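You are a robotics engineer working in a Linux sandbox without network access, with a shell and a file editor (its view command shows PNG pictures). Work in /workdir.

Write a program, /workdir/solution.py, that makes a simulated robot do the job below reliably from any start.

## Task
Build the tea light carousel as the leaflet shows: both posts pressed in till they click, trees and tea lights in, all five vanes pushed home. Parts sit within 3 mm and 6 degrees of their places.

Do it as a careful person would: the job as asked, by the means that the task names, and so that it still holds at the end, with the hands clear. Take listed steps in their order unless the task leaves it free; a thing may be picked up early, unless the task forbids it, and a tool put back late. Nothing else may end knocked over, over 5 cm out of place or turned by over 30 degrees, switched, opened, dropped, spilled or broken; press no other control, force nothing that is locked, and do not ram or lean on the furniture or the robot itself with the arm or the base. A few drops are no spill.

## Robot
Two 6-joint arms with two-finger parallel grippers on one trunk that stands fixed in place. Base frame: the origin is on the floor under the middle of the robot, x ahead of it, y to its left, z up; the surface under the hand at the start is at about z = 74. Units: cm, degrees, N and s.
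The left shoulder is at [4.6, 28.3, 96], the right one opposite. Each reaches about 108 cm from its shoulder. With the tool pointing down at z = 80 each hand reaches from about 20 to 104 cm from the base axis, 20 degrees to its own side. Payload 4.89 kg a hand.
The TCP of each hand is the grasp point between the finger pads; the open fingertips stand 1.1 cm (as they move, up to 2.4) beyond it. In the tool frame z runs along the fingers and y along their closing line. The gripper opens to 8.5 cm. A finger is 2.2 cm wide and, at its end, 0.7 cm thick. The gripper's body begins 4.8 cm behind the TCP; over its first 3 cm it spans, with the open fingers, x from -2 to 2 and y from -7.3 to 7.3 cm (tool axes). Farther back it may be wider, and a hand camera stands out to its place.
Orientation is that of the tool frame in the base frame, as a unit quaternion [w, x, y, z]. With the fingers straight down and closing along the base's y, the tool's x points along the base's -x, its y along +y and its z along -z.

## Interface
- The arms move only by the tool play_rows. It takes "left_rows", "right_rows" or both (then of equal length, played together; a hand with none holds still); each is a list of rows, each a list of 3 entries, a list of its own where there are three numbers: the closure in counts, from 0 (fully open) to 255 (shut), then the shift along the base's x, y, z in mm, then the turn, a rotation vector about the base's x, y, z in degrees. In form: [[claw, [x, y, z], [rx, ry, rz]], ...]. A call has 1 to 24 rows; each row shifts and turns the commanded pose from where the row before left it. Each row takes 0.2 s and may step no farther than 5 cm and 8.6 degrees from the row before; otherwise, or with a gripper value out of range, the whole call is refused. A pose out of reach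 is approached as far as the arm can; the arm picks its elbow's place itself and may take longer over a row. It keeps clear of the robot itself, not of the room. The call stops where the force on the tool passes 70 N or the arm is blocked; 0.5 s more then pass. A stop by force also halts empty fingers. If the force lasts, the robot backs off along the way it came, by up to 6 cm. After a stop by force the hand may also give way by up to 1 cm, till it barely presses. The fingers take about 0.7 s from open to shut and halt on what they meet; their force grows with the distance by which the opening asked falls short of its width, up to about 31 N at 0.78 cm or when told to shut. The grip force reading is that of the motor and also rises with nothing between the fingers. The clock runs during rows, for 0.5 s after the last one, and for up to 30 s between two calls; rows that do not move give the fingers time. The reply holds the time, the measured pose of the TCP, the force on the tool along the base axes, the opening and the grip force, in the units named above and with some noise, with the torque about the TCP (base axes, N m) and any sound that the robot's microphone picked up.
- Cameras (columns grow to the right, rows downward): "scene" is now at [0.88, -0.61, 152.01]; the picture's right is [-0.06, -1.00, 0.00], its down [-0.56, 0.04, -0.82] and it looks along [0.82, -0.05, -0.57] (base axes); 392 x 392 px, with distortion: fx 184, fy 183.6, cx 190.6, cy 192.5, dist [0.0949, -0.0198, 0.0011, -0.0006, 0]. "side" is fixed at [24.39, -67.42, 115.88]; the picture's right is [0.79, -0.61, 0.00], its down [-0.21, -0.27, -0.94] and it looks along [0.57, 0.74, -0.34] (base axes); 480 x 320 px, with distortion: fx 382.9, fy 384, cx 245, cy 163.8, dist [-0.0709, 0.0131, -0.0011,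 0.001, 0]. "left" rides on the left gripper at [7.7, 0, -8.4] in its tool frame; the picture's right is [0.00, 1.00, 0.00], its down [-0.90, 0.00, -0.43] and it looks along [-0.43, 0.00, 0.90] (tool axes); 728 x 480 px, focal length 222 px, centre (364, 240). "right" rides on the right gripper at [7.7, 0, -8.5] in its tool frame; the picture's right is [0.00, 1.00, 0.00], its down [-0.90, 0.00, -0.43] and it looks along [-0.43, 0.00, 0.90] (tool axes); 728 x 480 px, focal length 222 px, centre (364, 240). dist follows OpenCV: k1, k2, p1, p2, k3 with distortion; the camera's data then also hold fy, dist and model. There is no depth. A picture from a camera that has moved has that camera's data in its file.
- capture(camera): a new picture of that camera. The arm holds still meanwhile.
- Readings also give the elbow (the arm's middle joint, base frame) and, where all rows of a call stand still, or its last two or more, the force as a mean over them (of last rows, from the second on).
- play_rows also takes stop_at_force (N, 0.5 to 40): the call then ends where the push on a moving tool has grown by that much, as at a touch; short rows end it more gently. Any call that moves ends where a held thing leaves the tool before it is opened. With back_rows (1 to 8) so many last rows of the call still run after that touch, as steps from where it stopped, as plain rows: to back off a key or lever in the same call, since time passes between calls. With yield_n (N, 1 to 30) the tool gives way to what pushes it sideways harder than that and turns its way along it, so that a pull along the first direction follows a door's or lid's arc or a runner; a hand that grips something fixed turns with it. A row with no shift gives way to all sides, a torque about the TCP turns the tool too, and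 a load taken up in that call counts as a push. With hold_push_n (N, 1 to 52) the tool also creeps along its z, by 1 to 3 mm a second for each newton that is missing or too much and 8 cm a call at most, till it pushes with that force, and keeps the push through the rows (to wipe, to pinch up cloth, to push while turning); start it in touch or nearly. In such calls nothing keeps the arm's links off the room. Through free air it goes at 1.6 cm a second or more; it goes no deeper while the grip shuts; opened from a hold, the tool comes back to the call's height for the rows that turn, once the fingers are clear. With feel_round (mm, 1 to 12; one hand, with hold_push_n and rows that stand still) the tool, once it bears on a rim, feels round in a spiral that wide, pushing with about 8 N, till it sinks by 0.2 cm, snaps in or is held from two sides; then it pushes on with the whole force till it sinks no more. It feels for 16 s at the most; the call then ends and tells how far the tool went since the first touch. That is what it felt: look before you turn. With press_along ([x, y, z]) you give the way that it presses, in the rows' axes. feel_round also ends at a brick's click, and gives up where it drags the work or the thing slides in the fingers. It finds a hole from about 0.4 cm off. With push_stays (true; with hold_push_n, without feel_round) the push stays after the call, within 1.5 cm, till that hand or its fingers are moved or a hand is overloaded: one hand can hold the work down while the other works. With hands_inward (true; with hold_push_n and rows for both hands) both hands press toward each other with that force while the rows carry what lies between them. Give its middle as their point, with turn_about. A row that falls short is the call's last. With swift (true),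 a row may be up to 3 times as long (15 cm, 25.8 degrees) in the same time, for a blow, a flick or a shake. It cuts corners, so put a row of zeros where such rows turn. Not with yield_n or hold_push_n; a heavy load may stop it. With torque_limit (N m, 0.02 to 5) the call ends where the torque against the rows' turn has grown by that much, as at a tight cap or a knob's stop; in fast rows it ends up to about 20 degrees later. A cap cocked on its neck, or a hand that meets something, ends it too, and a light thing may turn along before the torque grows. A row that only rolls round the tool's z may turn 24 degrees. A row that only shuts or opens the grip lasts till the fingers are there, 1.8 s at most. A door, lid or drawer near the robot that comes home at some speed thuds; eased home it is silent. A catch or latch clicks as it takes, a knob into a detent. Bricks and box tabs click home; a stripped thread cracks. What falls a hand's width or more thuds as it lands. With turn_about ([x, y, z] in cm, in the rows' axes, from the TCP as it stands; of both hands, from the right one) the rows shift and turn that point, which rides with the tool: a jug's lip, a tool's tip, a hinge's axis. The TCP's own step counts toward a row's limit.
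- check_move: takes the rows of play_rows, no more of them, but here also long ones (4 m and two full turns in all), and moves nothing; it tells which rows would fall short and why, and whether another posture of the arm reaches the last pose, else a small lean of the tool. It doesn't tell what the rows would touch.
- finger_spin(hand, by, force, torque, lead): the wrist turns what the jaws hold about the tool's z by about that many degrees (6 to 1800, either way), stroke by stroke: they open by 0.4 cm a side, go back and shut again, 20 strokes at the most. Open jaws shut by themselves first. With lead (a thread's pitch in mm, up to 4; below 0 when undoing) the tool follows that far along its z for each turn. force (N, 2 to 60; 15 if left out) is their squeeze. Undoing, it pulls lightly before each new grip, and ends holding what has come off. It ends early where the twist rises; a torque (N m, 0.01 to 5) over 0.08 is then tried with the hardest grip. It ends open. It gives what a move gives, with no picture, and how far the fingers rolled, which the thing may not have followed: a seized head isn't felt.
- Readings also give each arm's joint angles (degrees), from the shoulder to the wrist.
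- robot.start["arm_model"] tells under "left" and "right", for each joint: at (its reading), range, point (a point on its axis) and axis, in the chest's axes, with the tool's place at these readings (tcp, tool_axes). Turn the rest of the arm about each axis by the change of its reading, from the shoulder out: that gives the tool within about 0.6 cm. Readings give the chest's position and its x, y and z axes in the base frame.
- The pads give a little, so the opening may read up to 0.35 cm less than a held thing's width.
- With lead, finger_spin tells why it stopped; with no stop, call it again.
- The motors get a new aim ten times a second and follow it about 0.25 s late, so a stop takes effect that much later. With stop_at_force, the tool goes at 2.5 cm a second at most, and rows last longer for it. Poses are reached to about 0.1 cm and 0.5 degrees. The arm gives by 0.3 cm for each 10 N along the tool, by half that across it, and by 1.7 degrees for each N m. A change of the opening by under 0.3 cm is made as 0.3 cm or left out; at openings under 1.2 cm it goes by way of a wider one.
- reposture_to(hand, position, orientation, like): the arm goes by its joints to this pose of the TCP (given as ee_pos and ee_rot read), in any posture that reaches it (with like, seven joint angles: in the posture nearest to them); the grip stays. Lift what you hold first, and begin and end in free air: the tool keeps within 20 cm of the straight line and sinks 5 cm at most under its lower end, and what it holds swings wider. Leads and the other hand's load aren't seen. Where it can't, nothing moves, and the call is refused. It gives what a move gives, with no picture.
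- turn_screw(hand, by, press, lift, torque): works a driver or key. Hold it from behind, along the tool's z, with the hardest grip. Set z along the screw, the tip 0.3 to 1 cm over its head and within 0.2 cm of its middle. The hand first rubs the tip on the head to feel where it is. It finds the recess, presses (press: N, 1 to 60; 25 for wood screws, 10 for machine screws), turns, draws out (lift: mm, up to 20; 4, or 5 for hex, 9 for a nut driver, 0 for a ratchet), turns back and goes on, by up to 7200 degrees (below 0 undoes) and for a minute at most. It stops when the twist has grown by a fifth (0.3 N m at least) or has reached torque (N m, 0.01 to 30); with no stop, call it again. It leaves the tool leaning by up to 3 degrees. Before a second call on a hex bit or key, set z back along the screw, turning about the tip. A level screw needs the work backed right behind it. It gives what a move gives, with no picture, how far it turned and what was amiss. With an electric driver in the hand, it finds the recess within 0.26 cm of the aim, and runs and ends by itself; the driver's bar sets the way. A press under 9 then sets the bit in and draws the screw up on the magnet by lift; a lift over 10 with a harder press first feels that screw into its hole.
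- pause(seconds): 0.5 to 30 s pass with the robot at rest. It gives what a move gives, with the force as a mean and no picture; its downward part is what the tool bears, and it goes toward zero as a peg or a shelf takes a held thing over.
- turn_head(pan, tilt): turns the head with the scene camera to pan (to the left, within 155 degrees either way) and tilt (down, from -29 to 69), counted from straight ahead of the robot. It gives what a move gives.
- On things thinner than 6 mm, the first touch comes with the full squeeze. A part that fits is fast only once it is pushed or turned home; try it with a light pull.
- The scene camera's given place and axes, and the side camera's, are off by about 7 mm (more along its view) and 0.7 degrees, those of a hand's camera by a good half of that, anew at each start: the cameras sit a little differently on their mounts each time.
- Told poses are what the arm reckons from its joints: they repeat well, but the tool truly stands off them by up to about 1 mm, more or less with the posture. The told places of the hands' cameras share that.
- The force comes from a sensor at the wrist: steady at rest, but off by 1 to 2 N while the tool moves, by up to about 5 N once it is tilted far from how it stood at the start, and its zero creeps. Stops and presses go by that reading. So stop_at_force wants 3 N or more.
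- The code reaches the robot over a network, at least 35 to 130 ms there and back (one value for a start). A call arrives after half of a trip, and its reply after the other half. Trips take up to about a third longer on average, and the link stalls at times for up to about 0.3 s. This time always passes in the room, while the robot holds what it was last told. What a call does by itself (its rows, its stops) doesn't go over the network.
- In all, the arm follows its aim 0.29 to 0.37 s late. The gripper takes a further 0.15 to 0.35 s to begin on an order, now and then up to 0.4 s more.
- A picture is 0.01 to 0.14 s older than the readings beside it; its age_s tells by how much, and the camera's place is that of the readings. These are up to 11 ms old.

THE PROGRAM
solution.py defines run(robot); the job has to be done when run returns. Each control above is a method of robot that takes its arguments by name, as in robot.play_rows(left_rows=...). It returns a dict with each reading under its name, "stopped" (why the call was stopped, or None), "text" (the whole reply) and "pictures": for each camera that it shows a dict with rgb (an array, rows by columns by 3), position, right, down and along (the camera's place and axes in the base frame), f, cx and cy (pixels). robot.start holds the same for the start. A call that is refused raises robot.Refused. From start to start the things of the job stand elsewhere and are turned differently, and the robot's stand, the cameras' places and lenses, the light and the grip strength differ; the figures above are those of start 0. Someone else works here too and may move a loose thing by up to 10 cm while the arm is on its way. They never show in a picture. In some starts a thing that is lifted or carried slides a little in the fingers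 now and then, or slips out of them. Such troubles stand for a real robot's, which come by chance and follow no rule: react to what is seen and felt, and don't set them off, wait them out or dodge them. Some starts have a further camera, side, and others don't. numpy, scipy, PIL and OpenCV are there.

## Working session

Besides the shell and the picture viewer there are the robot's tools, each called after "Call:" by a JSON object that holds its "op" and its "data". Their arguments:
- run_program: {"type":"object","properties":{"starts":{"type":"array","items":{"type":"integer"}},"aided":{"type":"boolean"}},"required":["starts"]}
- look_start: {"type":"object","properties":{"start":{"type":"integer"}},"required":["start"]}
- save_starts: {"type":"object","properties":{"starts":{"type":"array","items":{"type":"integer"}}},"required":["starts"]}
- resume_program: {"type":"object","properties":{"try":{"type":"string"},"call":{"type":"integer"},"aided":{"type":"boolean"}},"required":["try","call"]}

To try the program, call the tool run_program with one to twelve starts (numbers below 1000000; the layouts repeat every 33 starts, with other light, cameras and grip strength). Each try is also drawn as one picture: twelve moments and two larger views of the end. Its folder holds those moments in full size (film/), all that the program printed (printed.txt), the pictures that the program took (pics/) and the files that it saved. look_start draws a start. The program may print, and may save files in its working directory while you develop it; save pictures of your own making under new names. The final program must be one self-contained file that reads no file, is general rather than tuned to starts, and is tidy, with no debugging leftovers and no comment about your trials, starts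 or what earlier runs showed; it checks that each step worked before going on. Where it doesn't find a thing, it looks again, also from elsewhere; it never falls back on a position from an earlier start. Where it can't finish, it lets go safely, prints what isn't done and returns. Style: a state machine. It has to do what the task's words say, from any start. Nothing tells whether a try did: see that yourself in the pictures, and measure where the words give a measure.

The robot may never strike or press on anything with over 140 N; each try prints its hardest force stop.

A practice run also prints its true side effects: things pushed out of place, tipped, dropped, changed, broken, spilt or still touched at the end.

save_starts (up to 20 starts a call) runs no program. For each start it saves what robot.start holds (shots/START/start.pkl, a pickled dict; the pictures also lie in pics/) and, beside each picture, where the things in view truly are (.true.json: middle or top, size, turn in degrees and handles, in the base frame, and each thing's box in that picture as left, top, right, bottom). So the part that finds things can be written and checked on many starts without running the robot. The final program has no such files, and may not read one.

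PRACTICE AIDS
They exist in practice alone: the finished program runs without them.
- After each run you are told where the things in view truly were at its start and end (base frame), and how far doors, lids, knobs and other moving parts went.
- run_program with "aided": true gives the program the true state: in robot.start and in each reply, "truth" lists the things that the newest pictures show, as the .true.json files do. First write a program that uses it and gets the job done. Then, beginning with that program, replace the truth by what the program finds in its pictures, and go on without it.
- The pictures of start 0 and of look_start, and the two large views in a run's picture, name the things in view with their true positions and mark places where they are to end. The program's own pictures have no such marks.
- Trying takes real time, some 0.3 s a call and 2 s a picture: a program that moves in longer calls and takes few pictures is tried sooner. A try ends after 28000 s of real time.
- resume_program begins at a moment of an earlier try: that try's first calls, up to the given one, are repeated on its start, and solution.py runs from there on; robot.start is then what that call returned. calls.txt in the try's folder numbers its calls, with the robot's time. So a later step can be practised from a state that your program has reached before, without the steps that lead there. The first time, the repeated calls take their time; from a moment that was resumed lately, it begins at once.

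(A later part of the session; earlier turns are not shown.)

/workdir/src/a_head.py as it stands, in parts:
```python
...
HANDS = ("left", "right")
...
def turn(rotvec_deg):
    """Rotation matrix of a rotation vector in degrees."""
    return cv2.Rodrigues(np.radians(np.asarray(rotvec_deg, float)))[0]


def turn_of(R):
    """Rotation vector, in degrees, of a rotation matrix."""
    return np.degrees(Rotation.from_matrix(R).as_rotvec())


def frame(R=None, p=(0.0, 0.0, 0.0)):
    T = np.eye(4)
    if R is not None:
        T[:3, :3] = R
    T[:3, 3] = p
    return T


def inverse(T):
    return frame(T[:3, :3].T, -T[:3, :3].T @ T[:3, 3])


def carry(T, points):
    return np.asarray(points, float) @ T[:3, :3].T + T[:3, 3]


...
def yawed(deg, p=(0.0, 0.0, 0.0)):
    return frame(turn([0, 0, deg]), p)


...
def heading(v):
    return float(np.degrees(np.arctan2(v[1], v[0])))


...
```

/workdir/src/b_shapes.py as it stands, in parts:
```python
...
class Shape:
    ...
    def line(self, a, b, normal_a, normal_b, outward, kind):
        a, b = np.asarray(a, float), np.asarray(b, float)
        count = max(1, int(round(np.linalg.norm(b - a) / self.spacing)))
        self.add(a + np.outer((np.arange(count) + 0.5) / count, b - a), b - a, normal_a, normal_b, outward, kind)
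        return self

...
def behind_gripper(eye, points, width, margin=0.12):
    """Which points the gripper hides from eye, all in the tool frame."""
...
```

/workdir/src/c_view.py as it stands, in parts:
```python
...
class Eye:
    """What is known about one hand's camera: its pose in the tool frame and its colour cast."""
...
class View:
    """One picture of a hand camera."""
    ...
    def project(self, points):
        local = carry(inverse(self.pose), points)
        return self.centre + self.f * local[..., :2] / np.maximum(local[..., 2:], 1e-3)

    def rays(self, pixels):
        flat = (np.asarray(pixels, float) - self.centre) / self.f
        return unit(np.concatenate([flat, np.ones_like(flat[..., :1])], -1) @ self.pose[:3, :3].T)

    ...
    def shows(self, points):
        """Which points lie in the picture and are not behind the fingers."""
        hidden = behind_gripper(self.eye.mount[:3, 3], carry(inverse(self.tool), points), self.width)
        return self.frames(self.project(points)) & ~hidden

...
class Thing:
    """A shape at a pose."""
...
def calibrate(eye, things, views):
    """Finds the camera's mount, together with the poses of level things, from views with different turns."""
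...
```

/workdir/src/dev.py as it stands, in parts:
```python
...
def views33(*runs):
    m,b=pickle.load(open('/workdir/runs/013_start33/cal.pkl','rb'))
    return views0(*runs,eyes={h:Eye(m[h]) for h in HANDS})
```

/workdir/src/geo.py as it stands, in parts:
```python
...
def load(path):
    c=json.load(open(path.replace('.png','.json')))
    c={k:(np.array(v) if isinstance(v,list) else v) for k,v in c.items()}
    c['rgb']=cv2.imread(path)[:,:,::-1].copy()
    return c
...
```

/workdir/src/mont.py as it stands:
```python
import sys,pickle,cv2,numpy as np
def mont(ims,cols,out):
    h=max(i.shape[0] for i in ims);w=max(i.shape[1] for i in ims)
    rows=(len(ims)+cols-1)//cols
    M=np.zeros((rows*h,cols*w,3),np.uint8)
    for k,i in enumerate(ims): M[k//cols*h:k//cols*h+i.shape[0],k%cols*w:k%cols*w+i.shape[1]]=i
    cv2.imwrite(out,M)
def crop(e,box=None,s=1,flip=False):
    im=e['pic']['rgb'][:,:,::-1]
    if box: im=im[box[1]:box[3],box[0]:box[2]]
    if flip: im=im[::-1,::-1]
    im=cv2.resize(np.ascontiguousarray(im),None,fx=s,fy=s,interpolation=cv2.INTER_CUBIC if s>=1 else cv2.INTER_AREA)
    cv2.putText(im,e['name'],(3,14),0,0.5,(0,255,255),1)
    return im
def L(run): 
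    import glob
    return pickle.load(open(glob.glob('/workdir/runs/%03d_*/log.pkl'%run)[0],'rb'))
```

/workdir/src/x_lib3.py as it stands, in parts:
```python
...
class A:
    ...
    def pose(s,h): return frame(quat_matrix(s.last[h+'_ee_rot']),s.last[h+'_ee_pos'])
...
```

Call:
{"op": "run_program", "data": {"starts": [1,3,6,9,22,23,24], "aided": true}}

```text
start 1: the program ran to its end; ended at 74 s after 51 calls; force stops 0; side effects: none; picture: runs/025_start1/film.png
truly, at the start (base frame, cm): carousel turntable middle [72.8, 26.1, 76.5], turned -74.0 degrees; wooden tree middle [85.5, 43.5, 74.9], turned -39.0 degrees; beeswax tea light middle [71.4, -18.5, 75.7], turned -16.0 degrees; wooden tree middle [81.5, 17.4, 77.5], turned 31.0 degrees; beeswax tea light middle [74.2, -37.7, 75.5], turned -87.0 degrees; carousel bridge middle [62.6, 6.8, 75.2], turned -84.0 degrees; carousel spindle middle [90.4, 26.0, 82.4], turned -90.0 degrees; carousel hub middle [80.7, -15.9, 75.9], turned -1.0 degrees; carousel vane middle [89.7, -17.5, 75.7], turned 0.0 degrees; carousel vane middle [89.7, -24.5, 75.7], turned 0.0 degrees; carousel vane middle [89.7, -31.5, 75.7], turned 0.0 degrees; carousel vane middle [78.7, -24.5, 75.7], turned 0.0 degrees; carousel vane middle [78.7, -31.5, 75.7], turned 0.0 degrees; carousel post middle [90.4, 33.0, 81.7], turned -90.0 degrees; carousel post middle [90.4, 19.0, 81.7], turned -90.0 degrees
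truly, at the end (base frame, cm): carousel turntable middle [72.8, 26.1, 76.5], turned -74.0 degrees; wooden tree middle [85.5, 43.5, 74.9], turned -39.0 degrees; beeswax tea light middle [71.4, -18.5, 75.7], turned -16.0 degrees; wooden tree middle [81.5, 17.4, 77.5], turned 31.0 degrees; beeswax tea light middle [74.2, -37.7, 75.5], turned -87.0 degrees; carousel bridge middle [62.6, 6.8, 75.2], turned -84.0 degrees; carousel spindle middle [90.4, 26.0, 82.4], turned -90.0 degrees; carousel hub middle [80.7, -15.9, 75.9], turned -1.0 degrees; carousel vane middle [89.7, -17.5, 75.7], turned 0.0 degrees; carousel vane middle [89.7, -24.5, 75.7], turned 0.0 degrees; carousel vane middle [89.7, -31.5, 75.7], turned 0.0 degrees; carousel vane middle [78.7, -24.5, 75.7], turned 0.0 degrees; carousel vane middle [78.7, -31.5, 75.7], turned 0.0 degrees; carousel post middle [90.4, 33.0, 81.7], turned -90.0 degrees; carousel post middle [90.4, 19.0, 81.7], turned -90.0 degrees
[80.4  0.  74.9]

start 3: the program ran to its end; ended at 85 s after 56 calls; force stops 0; side effects: none; picture: runs/025_start3/film.png
truly, at the start (base frame, cm): carousel turntable middle [87.4, 11.9, 76.5], turned 141.0 degrees; wooden tree middle [89.7, 36.3, 74.9], turned -172.0 degrees; beeswax tea light middle [69.7, -37.5, 75.7], turned 143.0 degrees; wooden tree middle [79.2, 22.5, 77.5], turned 79.0 degrees; beeswax tea light middle [86.0, -42.4, 75.6], turned -12.0 degrees; carousel bridge middle [69.7, -0.2, 75.4], turned -92.0 degrees; carousel spindle middle [95.4, 21.0, 82.4], turned -90.0 degrees; carousel hub middle [82.7, -18.5, 75.9], turned 176.0 degrees; carousel vane middle [94.7, -22.5, 75.7], turned 0.0 degrees; carousel vane middle [94.7, -29.5, 75.7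], turned 0.0 degrees; carousel vane middle [94.7, -36.5, 75.7], turned 0.0 degrees; carousel vane middle [83.7, -29.5, 75.7], turned 0.0 degrees; carousel vane middle [83.7, -36.5, 75.7], turned 0.0 degrees; carousel post middle [95.4, 28.0, 81.7], turned -90.0 degrees; carousel post middle [95.4, 14.0, 81.7], turned -90.0 degrees
truly, at the end (base frame, cm): carousel turntable middle [87.4, 11.9, 76.5], turned 141.0 degrees; wooden tree middle [89.7, 36.3, 74.9], turned -172.0 degrees; beeswax tea light middle [69.7, -37.5, 75.7], turned 143.0 degrees; wooden tree middle [79.2, 22.5, 77.5], turned 79.0 degrees; beeswax tea light middle [86.0, -42.4, 75.6], turned -12.0 degrees; carousel bridge middle [69.7, -0.2, 75.4], turned -92.0 degrees; carousel spindle middle [95.4, 21.0, 82.4], turned -90.0 degrees; carousel hub middle [82.7, -18.5, 75.9], turned 176.0 degrees; carousel vane middle [94.7, -22.5, 75.7], turned 0.0 degrees; carousel vane middle [94.7, -29.5, 75.7], turned 0.0 degrees; carousel vane middle [94.7, -36.5, 75.7], turned 0.0 degrees; carousel vane middle [83.7, -29.5, 75.7], turned 0.0 degrees; carousel vane middle [83.7, -36.5, 75.7], turned 0.0 degrees; carousel post middle [95.4, 28.0, 81.7], turned -90.0 degrees; carousel post middle [95.4, 14.0, 81.7], turned -90.0 degrees
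[85.4 -5.  74.9]
UNREACHABLE -4.978683123751097 [94.84 -3.67 98.78] [-20.13  15.83  15.83  14.78   2.61  -9.79]
#13     {} l t17.7 p[89.94, -2.63, 98.23] f[-0.2, 1.4, -1.2] tq[-0.19, -0.1, -0.04] w8.52 g0.1 stop=None left hand out of reach, approached as far as the arm can: row 4 (row 4: joint 3 at its end (1 is at the shoulder); short by 2.1 cm and 0.0 degrees)
   off by [-4.9   1.04 -0.55]
#14     {} l t18.6 p[90.02, -2.64, 98.33] f[-0.2, 0.5, -1.6] tq[-0.07, -0.12, -0.02] w8.52 g0.1 stop=None left hand out of reach, approached as far as the arm can: row 1 (row 1: joint 3 at its end (1 is at the shoulder); short by 2.4 cm and 0.0 degrees)
UNREACHABLE -4.369775794833387 [92.58 -5.   92.  ] [-21.58  12.24  12.24   9.31   3.66 -21.29]
   off by [-4.81  1.02 -0.48]
#17     {} l t22.3 p[89.0, -4.17, 88.92] f[1.0, 0.2, -1.0] tq[-0.02, 0.09, 0.02] w8.52 g0.0 stop=None left hand out of reach, approached as far as the arm can: row 1 (row 1: joint 3 at its end (1 is at the shoulder); short by 1.2 cm and 0.0 degrees)
#19     {} l t23.4 p[88.82, -4.14, 90.65] f[0.3, 0.6, -0.7] tq[-0.09, 0.01, -0.01] w8.52 g0.1 stop=None left hand out of reach, approached as far as the arm can: row 1 (row 1: joint 3 at its end (1 is at the shoulder); short by 0.9 cm and 0.0 degrees)
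   off by [1.78 0.18 5.32]
UNREACHABLE -0.8188218212515466 [94.84 -6.33 98.78] [14.1  16.64 16.64 14.96 -1.06  3.96]
#40     {} r t58.6 p[94.0, -6.4, 99.0] f[-0.4, 0.2, -0.3] tq[-0.04, -0.05, 0.0] w8.52 g0.0 stop=None right hand out of reach, approached as far as the arm can: row 5 (row 5: joint 3 at its end (1 is at the shoulder); short by 0.9 cm and 0.0 degrees)
   off by [-0.84 -0.07  0.22]
#41     {} r t59.6 p[94.12, -6.42, 98.93] f[-0.4, 0.0, -0.2] tq[0.01, -0.04, 0.0] w8.52 g0.0 stop=None right hand out of reach, approached as far as the arm can: row 1 (row 1: joint 3 at its end (1 is at the shoulder); short by 0.7 cm and 0.0 degrees)
   off by [-0.69 -0.04  0.22]

start 6: the program ran to its end; ended at 84 s after 56 calls; force stops 0; side effects: none; picture: runs/025_start6/film.png
truly, at the start (base frame, cm): carousel turntable middle [82.6, 15.9, 76.7], turned -88.0 degrees; wooden tree middle [77.9, 31.7, 77.5], turned -118.0 degrees; beeswax tea light middle [68.8, -27.9, 75.7], turned -14.0 degrees; wooden tree middle [80.1, 23.2, 75.8], turned -97.0 degrees; beeswax tea light middle [87.8, -43.7, 75.3], turned -156.0 degrees; carousel bridge middle [67.8, 11.5, 75.2], turned 94.0 degrees; carousel spindle middle [95.4, 21.0, 82.4], turned -90.0 degrees; carousel hub middle [83.4, -21.5, 75.9], turned -90.0 degrees; carousel vane middle [94.7, -22.5, 75.7], turned 0.0 degrees; carousel vane middle [94.7, -29.5, 75.7], turned 0.0 degrees; carousel vane middle [94.7, -36.5, 75.7], turned 0.0 degrees; carousel vane middle [83.7, -29.5, 75.7], turned 0.0 degrees; carousel vane middle [83.7, -36.5, 75.7], turned 0.0 degrees; carousel post middle [95.4, 28.0, 81.7], turned -90.0 degrees; carousel post middle [95.4, 14.0, 81.7], turned -90.0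 degrees
truly, at the end (base frame, cm): carousel turntable middle [82.6, 15.9, 76.7], turned -88.0 degrees; wooden tree middle [77.9, 31.7, 77.5], turned -118.0 degrees; beeswax tea light middle [68.8, -27.9, 75.7], turned -14.0 degrees; wooden tree middle [80.1, 23.2, 75.8], turned -97.0 degrees; beeswax tea light middle [87.8, -43.7, 75.3], turned -156.0 degrees; carousel bridge middle [67.8, 11.5, 75.2], turned 94.0 degrees; carousel spindle middle [95.4, 21.0, 82.4], turned -90.0 degrees; carousel hub middle [83.4, -21.5, 75.9], turned -90.0 degrees; carousel vane middle [94.7, -22.5, 75.7], turned 0.0 degrees; carousel vane middle [94.7, -29.5, 75.7], turned 0.0 degrees; carousel vane middle [94.7, -36.5, 75.7], turned 0.0 degrees; carousel vane middle [83.7, -29.5, 75.7], turned 0.0 degrees; carousel vane middle [83.7, -36.5, 75.7], turned 0.0 degrees; carousel post middle [95.4, 28.0, 81.7], turned -90.0 degrees; carousel post middle [95.4, 14.0, 81.7], turned -90.0 degrees
[85.4 -5.  74.9]
UNREACHABLE -4.981349022072578 [94.84 -3.67 98.78] [-20.13  15.83  15.83  14.78   2.61  -9.79]
#13     {} l t17.0 p[90.01, -2.65, 98.22] f[0.4, -0.2, -0.9] tq[0.02, 0.02, 0.0] w8.52 g0.0 stop=None left hand out of reach, approached as far as the arm can: row 4 (row 4: joint 3 at its end (1 is at the shoulder); short by 2.1 cm and 0.0 degrees)
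   off by [-4.83  1.02 -0.56]
#14     {} l t17.9 p[90.07, -2.64, 98.25] f[0.3, -0.4, -0.6] tq[0.05, -0.01, 0.02] w8.52 g0.1 stop=None left hand out of reach, approached as far as the arm can: row 1 (row 1: joint 3 at its end (1 is at the shoulder); short by 2.4 cm and 0.0 degrees)
UNREACHABLE -4.372412698786377 [92.58 -5.   92.  ] [-21.58  12.24  12.24   9.31   3.66 -21.29]
   off by [-4.82  1.03 -0.48]
#17     {} l t21.7 p[89.0, -4.15, 89.02] f[0.2, 0.1, 0.3] tq[-0.02, 0.02, -0.01] w8.52 g0.1 stop=None left hand out of reach, approached as far as the arm can: row 1 (row 1: joint 3 at its end (1 is at the shoulder); short by 1.2 cm and 0.0 degrees)
#19     {} l t22.8 p[88.83, -4.05, 90.69] f[0.0, -0.5, -0.6] tq[0.08, -0.03, 0.02] w8.52 g0.0 stop=None left hand out of reach, approached as far as the arm can: row 1 (row 1: joint 3 at its end (1 is at the shoulder); short by 0.9 cm and 0.0 degrees)
   off by [1.79 0.27 5.36]
UNREACHABLE -0.8138744545859282 [94.84 -6.33 98.78] [14.09 16.63 16.63 14.96 -1.06  3.95]
#40     {} r t57.7 p[94.01, -6.35, 98.96] f[0.4, -0.9, 0.7] tq[0.13, 0.1, 0.09] w8.52 g0.0 stop=None right hand out of reach, approached as far as the arm can: row 5 (row 5: joint 3 at its end (1 is at the shoulder); short by 0.9 cm and 0.0 degrees)
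   off by [-0.83 -0.02  0.18]
#41     {} r t58.7 p[94.21, -6.4, 98.85] f[0.7, -0.6, 0.5] tq[0.09, 0.12, 0.07] w8.52 g0.1 stop=None right hand out of reach, approached as far as the arm can: row 1 (row 1: joint 3 at its end (1 is at the shoulder); short by 0.7 cm and 0.0 degrees)
   off by [-0.66 -0.11  0.12]

start 9: the program ran to its end; ended at 79 s after 51 calls; force stops 0; side effects: none; picture: runs/025_start9/film.png
truly, at the start (base frame, cm): carousel turntable middle [77.4, 18.5, 76.7], turned 92.0 degrees; wooden tree middle [76.1, 35.1, 77.5], turned 109.0 degrees; beeswax tea light middle [62.6, -25.4, 75.4], turned 62.0 degrees; wooden tree middle [76.6, 27.0, 77.5], turned -123.0 degrees; beeswax tea light middle [91.0, -38.1, 75.4], turned 148.0 degrees; carousel bridge middle [65.5, 11.1, 75.4], turned 89.0 degrees; carousel spindle middle [90.4, 26.0, 82.4], turned -90.0 degrees; carousel hub middle [79.3, -14.8, 75.9], turned 39.0 degrees; carousel vane middle [89.7, -17.5, 75.7], turned 0.0 degrees; carousel vane middle [89.7, -24.5, 75.7], turned 0.0 degrees; carousel vane middle [89.7, -31.5, 75.7], turned 0.0 degrees; carousel vane middle [78.7, -24.5, 75.7], turned 0.0 degrees; carousel vane middle [78.7, -31.5, 75.7], turned 0.0 degrees; carousel post middle [90.4, 33.0, 81.7], turned -90.0 degrees; carousel post middle [90.4, 19.0, 81.7], turned -90.0 degrees
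truly, at the end (base frame, cm): carousel turntable middle [77.4, 18.5, 76.7], turned 92.0 degrees; wooden tree middle [76.1, 35.1, 77.5], turned 109.0 degrees; beeswax tea light middle [62.6, -25.4, 75.4], turned 62.0 degrees; wooden tree middle [76.6, 27.0, 77.5], turned -123.0 degrees; beeswax tea light middle [91.0, -38.1, 75.4], turned 148.0 degrees; carousel bridge middle [65.5, 11.1, 75.4], turned 89.0 degrees; carousel spindle middle [90.4, 26.0, 82.4], turned -90.0 degrees; carousel hub middle [79.3, -14.8, 75.9], turned 39.0 degrees; carousel vane middle [89.7, -17.5, 75.7], turned 0.0 degrees; carousel vane middle [89.7, -24.5, 75.7], turned 0.0 degrees; carousel vane middle [89.7, -31.5, 75.7], turned 0.0 degrees; carousel vane middle [78.7, -24.5, 75.7], turned 0.0 degrees; carousel vane middle [78.7, -31.5, 75.7], turned 0.0 degrees; carousel post middle [90.4, 33.0, 81.7], turned -90.0 degrees; carousel post middle [90.4, 19.0, 81.7], turned -90.0 degrees
[80.4  0.  74.9]

start 22: the program ran to its end; ended at 81 s after 51 calls; force stops 0; side effects: none; picture: runs/025_start22/film.png
truly, at the start (base frame, cm): carousel turntable middle [74.4, 19.0, 76.8], turned -90.0 degrees; wooden tree middle [78.3, 34.4, 77.5], turned 141.0 degrees; beeswax tea light middle [67.0, -10.8, 75.7], turned -158.0 degrees; wooden tree middle [75.5, 26.6, 77.5], turned -134.0 degrees; beeswax tea light middle [67.1, -22.4, 75.7], turned -40.0 degrees; carousel bridge middle [63.2, 15.1, 75.4], turned -80.0 degrees; carousel spindle middle [90.4, 26.0, 82.4], turned -90.0 degrees; carousel hub middle [100.4, -34.4, 75.0], turned -15.0 degrees; carousel vane middle [89.7, -17.5, 75.7], turned 0.0 degrees; carousel vane middle [89.7, -24.5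, 75.7], turned 0.0 degrees; carousel vane middle [89.7, -31.5, 75.7], turned 0.0 degrees; carousel vane middle [78.7, -24.5, 75.7], turned 0.0 degrees; carousel vane middle [78.7, -31.5, 75.7], turned 0.0 degrees; carousel post middle [90.4, 33.0, 81.7], turned -90.0 degrees; carousel post middle [90.4, 19.0, 81.7], turned -90.0 degrees; carousel base middle [83.9, 0.0, 76.4], turned -90.0 degrees
truly, at the end (base frame, cm): carousel turntable middle [74.4, 19.0, 76.8], turned -90.0 degrees; wooden tree middle [78.3, 34.4, 77.5], turned 141.0 degrees; beeswax tea light middle [67.0, -10.8, 75.7], turned -158.0 degrees; wooden tree middle [75.5, 26.6, 77.5], turned -134.0 degrees; beeswax tea light middle [67.1, -22.4, 75.7], turned -40.0 degrees; carousel bridge middle [63.2, 15.1, 75.4], turned -80.0 degrees; carousel spindle middle [90.4, 26.0, 82.4], turned -90.0 degrees; carousel hub middle [100.4, -34.4, 75.0], turned -15.0 degrees; carousel vane middle [89.7, -17.5, 75.7], turned 0.0 degrees; carousel vane middle [89.7, -24.5, 75.7], turned 0.0 degrees; carousel vane middle [89.7, -31.5, 75.7], turned 0.0 degrees; carousel vane middle [78.7, -24.5, 75.7], turned 0.0 degrees; carousel vane middle [78.7, -31.5, 75.7], turned 0.0 degrees; carousel post middle [90.4, 33.0, 81.7], turned -90.0 degrees; carousel post middle [90.4, 19.0, 81.7], turned -90.0 degrees
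[80.4  0.  74.9]

start 23: the program ran to its end; ended at 86 s after 56 calls; force stops 0; side effects: none; picture: runs/025_start23/film.png
truly, at the start (base frame, cm): carousel turntable middle [79.4, 29.0, 76.8], turned -90.0 degrees; wooden tree middle [86.3, 52.1, 74.9], turned 162.0 degrees; beeswax tea light middle [69.4, -3.1, 75.7], turned 45.0 degrees; wooden tree middle [87.0, 28.1, 77.5], turned 103.0 degrees; beeswax tea light middle [91.7, -27.5, 75.5], turned -1.0 degrees; carousel bridge middle [72.9, 10.0, 75.4], turned -90.0 degrees; carousel spindle middle [95.4, 36.0, 82.4], turned -90.0 degrees; carousel hub middle [79.3, -6.1, 75.9], turned -84.0 degrees; carousel vane middle [94.7, -7.5, 75.7], turned 0.0 degrees; carousel vane middle [94.7, -14.5, 75.7], turned 0.0 degrees; carousel vane middle [94.7, -21.5, 75.7], turned 0.0 degrees; carousel vane middle [83.7, -14.5, 75.7], turned 0.0 degrees; carousel vane middle [83.7, -21.5, 75.7], turned 0.0 degrees; carousel post middle [95.4, 43.0, 81.7], turned -90.0 degrees; carousel post middle [95.4, 29.0, 81.7], turned -90.0 degrees; carousel project board middle [85.4, 10.0, 75.1], turned -90.0 degrees
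truly, at the end (base frame, cm): carousel turntable middle [79.4, 29.0, 76.8], turned -90.0 degrees; wooden tree middle [86.3, 52.1, 74.9], turned 162.0 degrees; beeswax tea light middle [69.4, -3.1, 75.7], turned 45.0 degrees; wooden tree middle [87.0, 28.1, 77.5], turned 103.0 degrees; beeswax tea light middle [91.7, -27.5, 75.5], turned -1.0 degrees; carousel bridge middle [72.9, 10.0, 75.4], turned -90.0 degrees; carousel spindle middle [95.4, 36.0, 82.4], turned -90.0 degrees; carousel hub middle [79.3, -6.1, 75.9], turned -84.0 degrees; carousel vane middle [94.7, -7.5, 75.7], turned 0.0 degrees; carousel vane middle [94.7, -14.5, 75.7], turned 0.0 degrees; carousel vane middle [94.7, -21.5, 75.7], turned 0.0 degrees; carousel vane middle [83.7, -14.5, 75.7], turned 0.0 degrees; carousel vane middle [83.7, -21.5, 75.7], turned 0.0 degrees; carousel post middle [95.4, 43.0, 81.7], turned -90.0 degrees; carousel post middle [95.4, 29.0, 81.7], turned -90.0 degrees
[85.4 10.  74.9]
UNREACHABLE -1.169473617764595 [94.84 -5.33 98.78] [14.72 16.56 16.56 14.95 -1.22  4.56]
#31     {} r t49.0 p[94.71, -7.43, 98.71] f[0.8, -0.4, 0.3] tq[0.05, 0.11, 0.03] w8.51 g0.1 stop=None right hand out of reach, approached as far as the arm can: row 4 (row 4: joint 3 at its end (1 is at the shoulder); short by 2.1 cm and 0.0 degrees)
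   off by [-0.13 -2.1  -0.07]
#32     {} r t50.0 p[94.62, -7.16, 98.68] f[0.6, -0.6, 0.7] tq[0.07, 0.11, 0.04] w8.51 g0.0 stop=None right hand out of reach, approached as far as the arm can: row 1 (row 1: joint 3 at its end (1 is at the shoulder); short by 1.8 cm and 0.0 degrees)
   off by [-0.24 -1.79 -0.13]
UNREACHABLE -7.3826898913993375 [94.84  8.67 98.78] [22.95 15.41 15.41 14.63 -3.33 12.53]
#39     {} r t57.3 p[87.67, 6.73, 97.73] f[0.3, -0.4, 0.7] tq[0.05, 0.09, 0.02] w8.51 g0.0 stop=None right hand out of reach, approached as far as the arm can: row 4 (row 4: joint 3 at its end (1 is at the shoulder); short by 3.5 cm and 0.0 degrees)
   off by [-7.17 -1.94 -1.05]
#40     {} r t58.3 p[87.84, 6.71, 97.73] f[-0.1, 0.2, 0.7] tq[-0.04, 0.03, 0.0] w8.51 g0.1 stop=None right hand out of reach, approached as far as the arm can: row 1 (row 1: joint 3 at its end (1 is at the shoulder); short by 3.7 cm and 0.0 degrees)
UNREACHABLE -6.401667804972945 [92.58 10.   89.34] [24.35 10.21 10.21  9.13 -4.11 24.02]
   off by [-6.99 -1.9  -1.04]
#43     {} r t62.3 p[86.63, 8.3, 88.42] f[0.3, -0.2, 0.6] tq[0.02, 0.05, 0.02] w8.51 g0.1 stop=None right hand out of reach, approached as far as the arm can: row 1 (row 1: joint 3 at its end (1 is at the shoulder); short by 2.6 cm and 0.0 degrees)
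   off by [-5.96 -1.7  -0.88]

start 24: the program ran to its end; ended at 82 s after 56 calls; force stops 0; side effects: none; picture: runs/025_start24/film.png
truly, at the start (base frame, cm): carousel turntable middle [79.4, 14.0, 76.8], turned -90.0 degrees; wooden tree middle [83.5, 28.8, 77.5], turned -74.0 degrees; beeswax tea light middle [69.5, -37.3, 75.7], turned 33.0 degrees; wooden tree middle [91.8, 22.7, 76.3], turned -123.0 degrees; beeswax tea light middle [83.4, -43.1, 75.4], turned -2.0 degrees; carousel bridge middle [69.3, -7.6, 75.4], turned -95.0 degrees; carousel spindle middle [95.4, 21.0, 82.4], turned -90.0 degrees; carousel hub middle [83.5, -18.9, 75.9], turned -179.0 degrees; carousel vane middle [94.7, -22.5, 75.7], turned 0.0 degrees; carousel vane middle [94.7, -29.5, 75.7], turned 0.0 degrees; carousel vane middle [94.7, -36.5, 75.7], turned 0.0 degrees; carousel vane middle [83.7, -29.5, 75.7], turned 0.0 degrees; carousel vane middle [83.7, -36.5, 75.7], turned 0.0 degrees; carousel post middle [95.4, 28.0, 81.7], turned -90.0 degrees; carousel post middle [95.4, 14.0, 81.7], turned -90.0 degrees; carousel project board middle [85.4, -5.0, 75.1], turned -90.0 degrees
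truly, at the end (base frame, cm): carousel turntable middle [79.4, 14.0, 76.8], turned -90.0 degrees; wooden tree middle [83.5, 28.8, 77.5], turned -74.0 degrees; beeswax tea light middle [69.5, -37.3, 75.7], turned 33.0 degrees; wooden tree middle [91.8, 22.7, 76.3], turned -123.0 degrees; beeswax tea light middle [83.4, -43.1, 75.4], turned -2.0 degrees; carousel bridge middle [69.3, -7.6, 75.4], turned -95.0 degrees; carousel spindle middle [95.4, 21.0, 82.4], turned -90.0 degrees; carousel hub middle [83.5, -18.9, 75.9], turned -179.0 degrees; carousel vane middle [94.7, -22.5, 75.7], turned 0.0 degrees; carousel vane middle [94.7, -29.5, 75.7], turned 0.0 degrees; carousel vane middle [94.7, -36.5, 75.7], turned 0.0 degrees; carousel vane middle [83.7, -29.5, 75.7], turned 0.0 degrees; carousel vane middle [83.7, -36.5, 75.7], turned 0.0 degrees; carousel post middle [95.4, 28.0, 81.7], turned -90.0 degrees; carousel post middle [95.4, 14.0, 81.7], turned -90.0 degrees
[85.4 -5.  74.9]
UNREACHABLE -4.984692812382249 [94.84 -3.67 98.78] [-20.14  15.83  15.83  14.78   2.61  -9.8 ]
#13     {} l t16.6 p[89.96, -2.63, 98.22] f[-0.7, -1.9, 1.1] tq[0.22, -0.07, -0.01] w8.53 g0.1 stop=None left hand out of reach, approached as far as the arm can: row 4 (row 4: joint 3 at its end (1 is at the shoulder); short by 2.1 cm and 0.0 degrees)
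   off by [-4.88  1.04 -0.56]
#14     {} l t17.5 p[90.07, -2.63, 98.29] f[-0.8, -1.4, 1.1] tq[0.15, -0.06, -0.03] w8.53 g0.0 stop=None left hand out of reach, approached as far as the arm can: row 1 (row 1: joint 3 at its end (1 is at the shoulder); short by 2.4 cm and 0.0 degrees)
UNREACHABLE -4.3776448807828245 [92.58 -5.   92.  ] [-21.59  12.23  12.23   9.31   3.66 -21.29]
   off by [-4.85  1.02 -0.58]
#17     {} l t21.0 p[89.04, -4.21, 88.88] f[-1.0, -0.5, 0.2] tq[0.03, -0.15, -0.06] w8.53 g0.1 stop=None left hand out of reach, approached as far as the arm can: row 1 (row 1: joint 3 at its end (1 is at the shoulder); short by 1.2 cm and 0.0 degrees)
#19     {} l t22.0 p[88.84, -4.1, 90.7] f[-0.6, -1.2, 0.6] tq[0.17, -0.06, -0.04] w8.53 g0.0 stop=None left hand out of reach, approached as far as the arm can: row 1 (row 1: joint 3 at its end (1 is at the shoulder); short by 0.9 cm and 0.0 degrees)
   off by [1.8  0.22 5.37]
UNREACHABLE -0.8043192439236293 [94.84 -6.33 98.78] [14.09 16.62 16.62 14.96 -1.06  3.95]
#40     {} r t56.1 p[94.05, -6.42, 99.02] f[0.2, -0.5, 0.7] tq[0.07, 0.03, 0.04] w8.53 g0.0 stop=None right hand out of reach, approached as far as the arm can: row 5 (row 5: joint 3 at its end (1 is at the shoulder); short by 0.9 cm and 0.0 degrees)
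   off by [-0.79 -0.09  0.24]
#41     {} r t57.0 p[94.14, -6.37, 98.92] f[-0.3, -0.3, -0.1] tq[0.03, -0.05, 0.04] w8.53 g0.0 stop=None right hand out of reach, approached as far as the arm can: row 1 (row 1: joint 3 at its end (1 is at the shoulder); short by 0.7 cm and 0.0 degrees)
   off by [-0.68 -0.04  0.13]
```

```bash
cd /workdir; cat >> src/mont.py <<'EOF'
def LS(run,start): return pickle.load(open('/workdir/runs/%03d_start%d/log.pkl'%(run,start),'rb'))
EOF
cat > /tmp/a.py <<'EOF'
import sys; sys.path.insert(0,'/workdir/src')
from mont import *
ims=[]
for s,n in ((24,'sl1'),(24,'sr1'),(22,'sl3'),(22,'sr1'),(1,'sl0'),(9,'sr3')):
    ims+=[crop(e,(0,0,728,400),1,True) for e in LS(25,s) if e['name']==n]
mont(ims,2,'/workdir/v/o.png')
EOF
python3 /tmp/a.py
```

```text
(no output)
```

View /workdir/v/o.png

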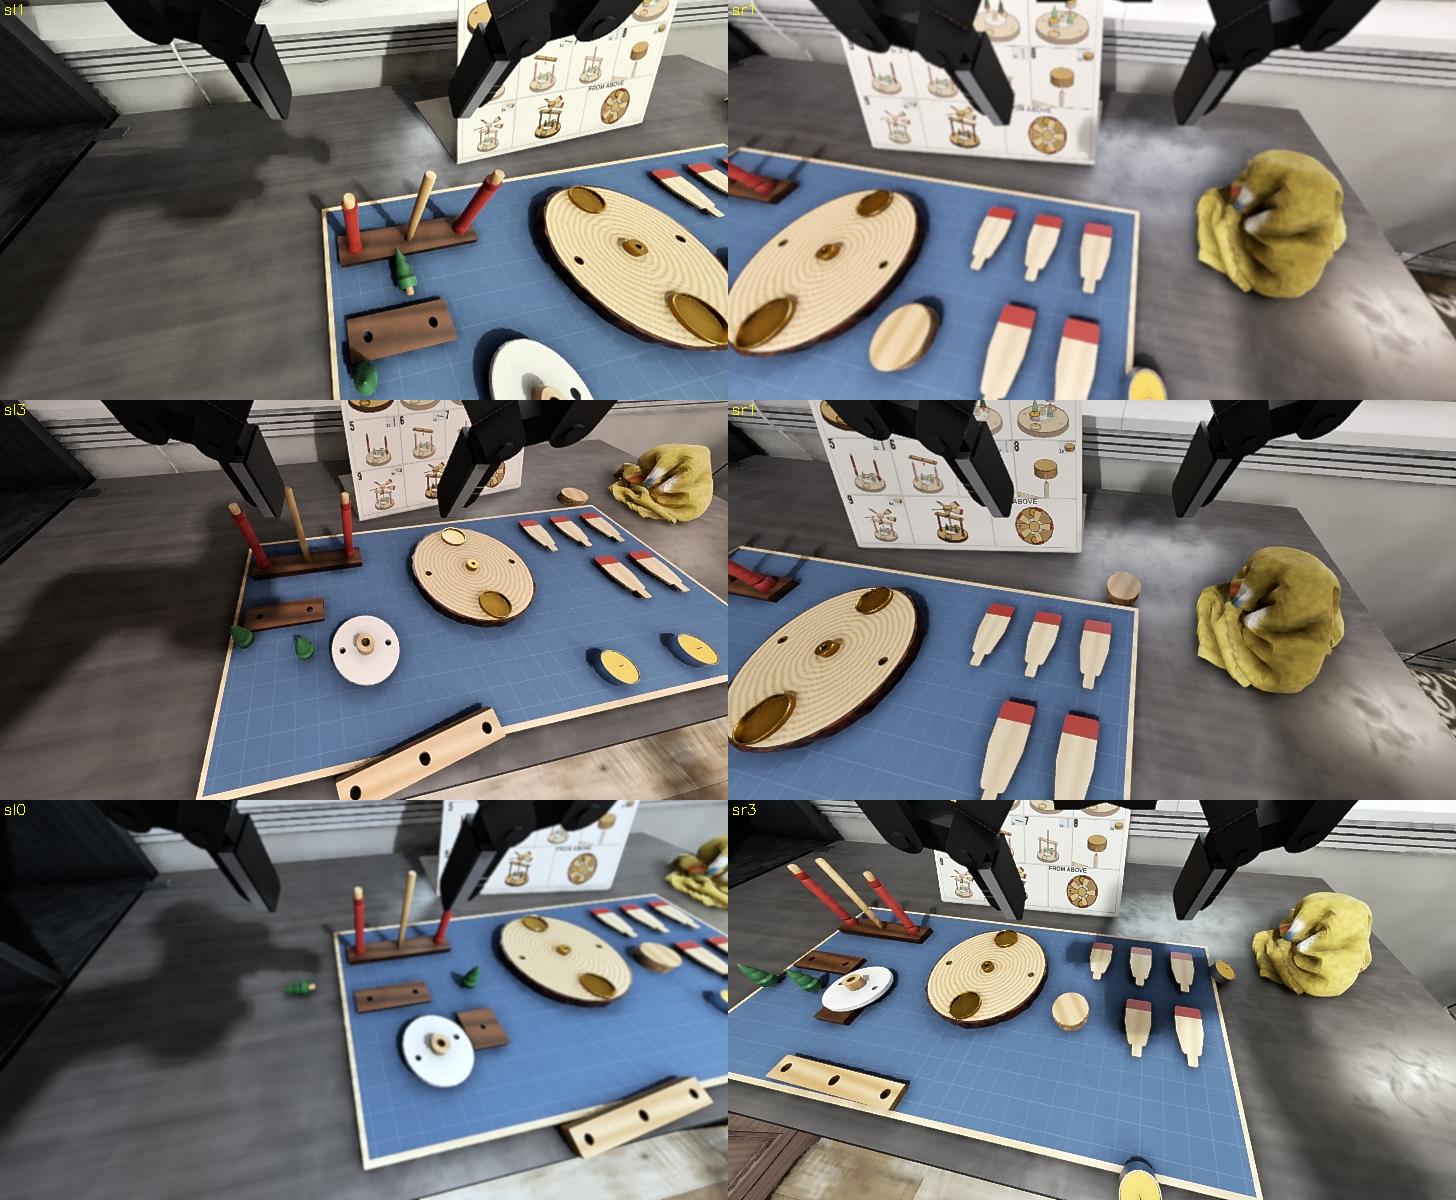

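```bash
cd /workdir; cat > src/t_survey.py <<'EOF'
exec(open('/workdir/src/dev.py').read())
MOUNT=frame(turn([0,-25.5,0])@turn([0,0,90]),[7.68,-0.01,-8.39])
def cam(p): return frame(np.column_stack([p['right'],p['down'],p['along']]),p['position'])
from mont import LS
BOARD={1:(0,0),3:(5,-5),6:(5,-5),9:(0,0),22:(0,0),23:(5,10),24:(5,-5)}
def load(s,run=25):
    eyes={h:Eye(MOUNT.copy()) for h in HANDS}; V={}; tr={}
    for e in LS(run,s):
        for t in e['truth']: tr[(t['name'],tuple(t['centre']))]=t
        if 'hand' in e: V[e['name']]=View(e['pic'],eyes[e['hand']],cam(e['pic'])@inverse(MOUNT),e['read'][e['hand']+'_width'])
    return eyes,V,list(tr.values())
if __name__=='__main__':
    out={}
    for s,(dx,dy) in BOARD.items():
        eyes,V,tr=load(s)
        for h in HANDS:
            b=Thing('base',yawed(2,[83.9+dx+0.5,dy-0.4,76.87+0.3])); t=time.time()
            sup=calibrate(eyes[h],[b],[V['cal%s%d'%(h[0],i)] for i in range(5)]); D=inverse(MOUNT)@eyes[h].mount
            print(s,h,'%.2f'%sup,(b.pose[:3,3]-[83.9+dx,dy,76.87]).round(2),round(heading(b.pose[:3,0]),2),D[:3,3].round(2),turn_of(D[:3,:3]).round(2),'%.1fs'%(time.time()-t))
            out[s,h]=eyes[h].mount
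    pickle.dump(out,open('/workdir/v/mounts25.pkl','wb'))
EOF
python3 src/t_survey.py
```

```text
1 left 0.79 [ 0.05  0.14 -0.02] 0.05 [-0.14 -0.25  0.19] [ 0.57 -0.13  0.03] 0.4s
1 right 0.85 [ 0.03  0.05 -0.05] 0.12 [ 0.52 -0.43 -0.63] [ 0.28  0.43 -0.17] 0.4s
3 left 0.82 [ 0.05 -0.07 -0.12] -0.19 [-0.08 -0.2   0.12] [-0.02  0.28  0.24] 0.3s
3 right 0.82 [-0.02 -0.07 -0.09] -0.02 [0.15 0.46 0.67] [-0.02  0.2   0.37] 0.3s
6 left 0.84 [ 0.02  0.03 -0.04] -0.25 [ 0.16 -0.11  0.1 ] [ 0.04 -0.79  0.57] 0.3s
6 right 0.82 [-0.11 -0.01 -0.05] 0.2 [-0.19 -0.16  0.01] [-0.13  0.07 -0.36] 0.3s
9 left 0.83 [ 0.1  -0.01  0.02] 0.12 [-0.3  0.1 -0.6] [-0.31  0.14  0.54] 0.3s
9 right 0.85 [-0.01 -0.11 -0.02] -0.05 [ 0.31 -0.09 -0.65] [0.21 0.36 0.04] 0.4s
22 left 0.83 [ 0.05  0.06 -0.09] -0.03 [-0.13 -0.09 -0.27] [ 0.58 -0.25 -0.09] 0.3s
22 right 0.85 [ 0.01 -0.07  0.01] 0.07 [-0.   -0.16  0.2 ] [-0.21  0.26 -0.08] 0.3s
23 left 0.84 [-0.08  0.01  0.03] -0.3 [ 0.39 -0.29  0.36] [-0.21 -0.23  0.17] 0.4s
23 right 0.83 [0.05 0.11 0.06] -0.19 [ 0.08  0.11 -0.08] [-0.47 -0.36  0.  ] 0.3s
24 left 0.82 [ 0.1   0.03 -0.1 ] 0.1 [ 0.25 -0.05  0.18] [-0.    0.39  0.32] 0.4s
24 right 0.78 [ 0.06 -0.05  0.05] -0.09 [0.05 0.36 0.28] [ 0.06  0.2  -0.09] 0.3s
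```

```bash
cd /workdir; cat > src/t_col.py <<'EOF'
__name__='x'
exec(open('/workdir/src/t_survey.py').read())
M=pickle.load(open('/workdir/v/mounts25.pkl','rb'))
D={}
rng=np.random.default_rng(0)
for s,(dx,dy) in BOARD.items():
    eyes,V,tr=load(s)
    for h in HANDS: eyes[h].mount=M[s,h]
    P={}
    def add(k,c,r,dz=0): P.setdefault(k,[]).extend(np.array(c)+[0,0,dz]+rng.uniform(-1,1,(6,3))*r)
    for t in tr:
        c=t['centre']; n=t['name']
        if 'tree' in n: add('green',c,0.25)
        if 'light' in n and t['tilt']<5: add('yellow',c,[1,1,0],0.8)
        if 'post' in n: add('red',c,[0.2,0.2,3])
        if 'vane' in n: add('red',np.array(c)+[3.3,0,0.15],[0.3,1,0]); add('wood',c,[1.5,0.7,0],0.15)
        if 'hub' in n: add('wood',c,[1.3,1.3,0.5])
        if 'spindle' in n: add('wood',c,[0.1,0.1,5])
        if 'bridge' in n: add('wood',np.array(c)+3.6*np.array([np.cos(np.radians(t['yaw'])),np.sin(np.radians(t['yaw'])),0]),[0.4,0.4,0.2])
        if 'turntable' in n and t['tilt']<1: add('white',np.array(c)+[2.7,0,0],[0.6,1,0])
    add('rack',[90.4+dx,22.5+dy,76.1],[0.7,1.5,0]); add('rack',[90.4+dx,29.5+dy,76.1],[0.7,1.5,0])
    for k in range(6): add('table',[75+dx,rng.choice([-52,55])+dy,74],[8,5,0])
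    add('shirt',[99+dx,-55+dy,80],2); add('cup',[77+dx,dy,77],[1,1,0])
    for n,v in V.items():
        lg=np.log(cv2.GaussianBlur(v.rgb,(0,0),0.7)+6); blue=(lg[...,2]-lg[...,0]>0.3)&(lg[...,2]-lg[...,1]>0.08)&(lg[...,2]>4.3)
        ref=np.median(lg[blue],0)
        if n[2]=='1' and n[0]=='s': print(s,n,np.exp(ref).round(),(ref-ref[1]).round(2),end=' | ')
        lg=lg-ref+np.log([90,120,165])
        for k,p in P.items():
            p=np.array(p); ok=v.shows(p)&(np.linalg.norm(p-v.pose[:3,3],axis=1)<45); px=v.project(p[ok]).round().astype(int); D.setdefault(k,[]).extend(lg[px[:,1],px[:,0]])
        r,c=np.nonzero(blue); i=rng.integers(len(r),size=8); D.setdefault('mat',[]).extend(lg[r[i],c[i]])
im=np.full((700,1500,3),255,np.uint8)
col=dict(green=(0,150,0),yellow=(0,200,220),red=(0,0,255),wood=(60,140,255),white=(255,0,255),rack=(0,50,100),table=(0,0,0),mat=(255,100,0),shirt=(150,200,0),cup=(150,150,150))
for a in np.arange(-2,2.1,0.5):
    cv2.line(im,(int(300+a*250),0),(int(300+a*250),700),(220,220,220)); cv2.line(im,(0,int(200-a*250)),(750,int(200-a*250)),(220,220,220)); cv2.line(im,(int(1250+a*250),0),(int(1250+a*250),700),(220,220,220))
for g in (3,4,5): cv2.line(im,(760,int(700-(g-2.5)*220)),(1500,int(700-(g-2.5)*220)),(220,220,220))
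for k,d in D.items():
    d=np.array(d)
    for r,g,b in d[rng.permutation(len(d))[:700]]:
        cv2.circle(im,(int(300+(r-g)*250),int(200-(b-g)*250)),1,col[k],-1); cv2.circle(im,(int(1250+(b-g)*250),int(700-(g-2.5)*220)),1,col[k],-1)
    print('\n',k,len(d),'r-g',np.percentile(d[:,0]-d[:,1],[5,25,50,75,95]).round(2),'b-g',np.percentile(d[:,2]-d[:,1],[5,25,50,75,95]).round(2),'g',np.percentile(d[:,1],[5,25,50,75,95]).round(2),end='')
cv2.imwrite('/workdir/v/o.png',im)
EOF
python3 src/t_col.py
```

```text
1 sl1 [ 91. 124. 171.] [-0.31  0.    0.32] | 1 sr1 [ 96. 124. 165.] [-0.26  0.    0.28] | 3 sl1 [113. 147. 197.] [-0.26  0.    0.29] | 3 sr1 [108. 131. 169.] [-0.19  0.    0.26] | 6 sl1 [104. 130. 174.] [-0.22  0.    0.29] | 6 sr1 [104. 126. 165.] [-0.19  0.    0.27] | 9 sl1 [ 81. 106. 141.] [-0.26  0.    0.29] | 9 sr1 [ 96. 125. 163.] [-0.27  0.    0.26] | 22 sl1 [ 99. 121. 156.] [-0.2   0.    0.25] | 22 sr1 [ 89. 113. 149.] [-0.24  0.    0.27] | 23 sl1 [ 93. 123. 165.] [-0.28  0.    0.29] | 23 sr1 [100. 129. 168.] [-0.25  0.    0.26] | 24 sl1 [102. 131. 163.] [-0.25  0.    0.22] | 24 sr1 [101. 127. 166.] [-0.23  0.    0.27] | 
 white 355 r-g [-0.05 -0.03 -0.02 -0.01 -0.01] b-g [0.02 0.03 0.04 0.05 0.06] g [5.03 5.33 5.37 5.43 5.51]
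 green 589 r-g [-0.73 -0.64 -0.57 -0.52 -0.44] b-g [-0.49 -0.42 -0.37 -0.33 -0.26] g [3.92 4.45 4.68 4.8  4.95]
 yellow 156 r-g [-0.03  0.02  0.06  0.06  0.08] b-g [-0.57 -0.52 -0.49 -0.45 -0.34] g [5.27 5.29 5.31 5.34 5.38]
 wood 3559 r-g [-0.03  0.02  0.04  0.08  0.23] b-g [-0.35 -0.18 -0.1  -0.07 -0.04] g [4.73 5.14 5.3  5.39 5.48]
 red 3628 r-g [0.3  0.62 0.78 0.96 1.13] b-g [-0.08 -0.05 -0.02  0.01  0.07] g [3.52 4.13 4.4  4.58 4.88]
 rack 987 r-g [0.25 0.32 0.37 0.41 0.51] b-g [-0.45 -0.35 -0.3  -0.22 -0.13] g [3.25 3.81 4.08 4.24 4.46]
 table 375 r-g [-0.    0.01  0.02  0.03  0.05] b-g [-0.02  0.02  0.04  0.05  0.07] g [3.85 4.35 4.48 4.61 4.78]
 shirt 55 r-g [0.02 0.08 0.11 0.13 0.19] b-g [-0.92 -0.75 -0.69 -0.64 -0.39] g [3.93 4.79 4.99 5.14 5.25]
 cup 827 r-g [0.06 0.15 0.2  0.24 0.34] b-g [-1.16 -0.96 -0.87 -0.81 -0.62] g [4.24 4.65 4.86 5.04 5.34]
 mat 1232 r-g [-0.32 -0.3  -0.29 -0.28 -0.26] b-g [0.28 0.3  0.32 0.33 0.37] g [4.12 4.66 4.79 4.85 4.96]
```

View /workdir/v/o.png

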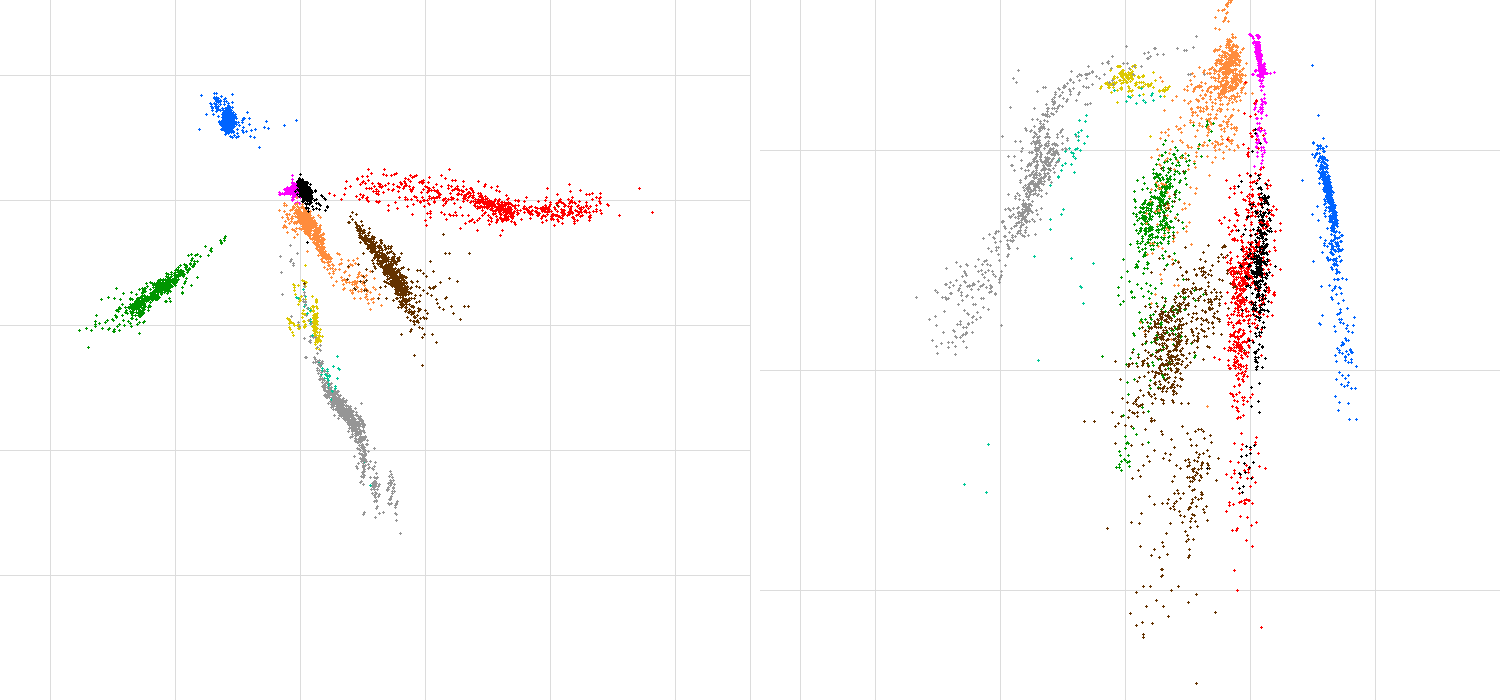

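```bash
cd /workdir; cat > /tmp/a.py <<'EOF'
__name__='x'
exec(open('/workdir/src/t_survey.py').read())
for s in (1,22):
    eyes,V,tr=load(s)
    for n,v in V.items():
        if 'l' not in n[1:].replace('al',''): continue
        lg=np.log(cv2.GaussianBlur(v.rgb,(0,0),0.7)+6); blue=(lg[...,2]-lg[...,0]>0.3)&(lg[...,2]-lg[...,1]>0.08)&(lg[...,2]>4.3)
        ref=np.median(lg[blue],0); print(n,round(ref[1],2),(ref-ref[1])[[0,2]].round(2),end=' | ')
    print()
eyes,V,tr=load(22); M=pickle.load(open('/workdir/v/mounts25.pkl','rb')); ims=[]
for h in HANDS: eyes[h].mount=M[22,h]
for v in [V['sl1']]+[views33(23)['near'],views33(13)['tree0_lift'],views33(13)['calr1']]:
    px=np.stack(np.meshgrid(np.arange(0,728,2),np.arange(0,480,2)),-1).reshape(-1,2)
    hid=behind_gripper(v.eye.mount[:3,3],carry(inverse(v.tool),v.pose[:3,3]+30*v.rays(px)),v.width).reshape(240,364)
    im=np.ascontiguousarray(v.raw[::2,::2,::-1]); im=(255*(im/255)**0.6).astype(np.uint8); c,_=cv2.findContours(hid.astype(np.uint8),cv2.RETR_LIST,cv2.CHAIN_APPROX_NONE); im=cv2.resize(im,None,fx=2,fy=2); cv2.drawContours(im,[k*2 for k in c],-1,(0,0,255)); ims.append(im)
mont(ims,2,'/workdir/v/o.png')
EOF
python3 /tmp/a.py
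```

```text
sl0 4.92 [-0.32  0.31] | sl1 4.82 [-0.31  0.32] | sl2 4.82 [-0.31  0.32] | sl3 4.9 [-0.32  0.31] | sl4 5.01 [-0.32  0.31] | sl5 4.8 [-0.31  0.32] | call0 4.79 [-0.32  0.32] | call1 4.83 [-0.3   0.31] | call2 4.74 [-0.31  0.32] | call3 4.86 [-0.32  0.32] | call4 4.93 [-0.32  0.3 ] | 
sl0 4.94 [-0.21  0.24] | sl1 4.8 [-0.2   0.25] | sl2 4.75 [-0.19  0.25] | sl3 4.83 [-0.21  0.24] | sl4 4.96 [-0.2   0.24] | sl5 4.88 [-0.19  0.25] | call0 4.78 [-0.2   0.25] | call1 4.8 [-0.19  0.24] | call2 4.77 [-0.2   0.26] | call3 4.8 [-0.2   0.25] | call4 4.77 [-0.21  0.23] | 
```

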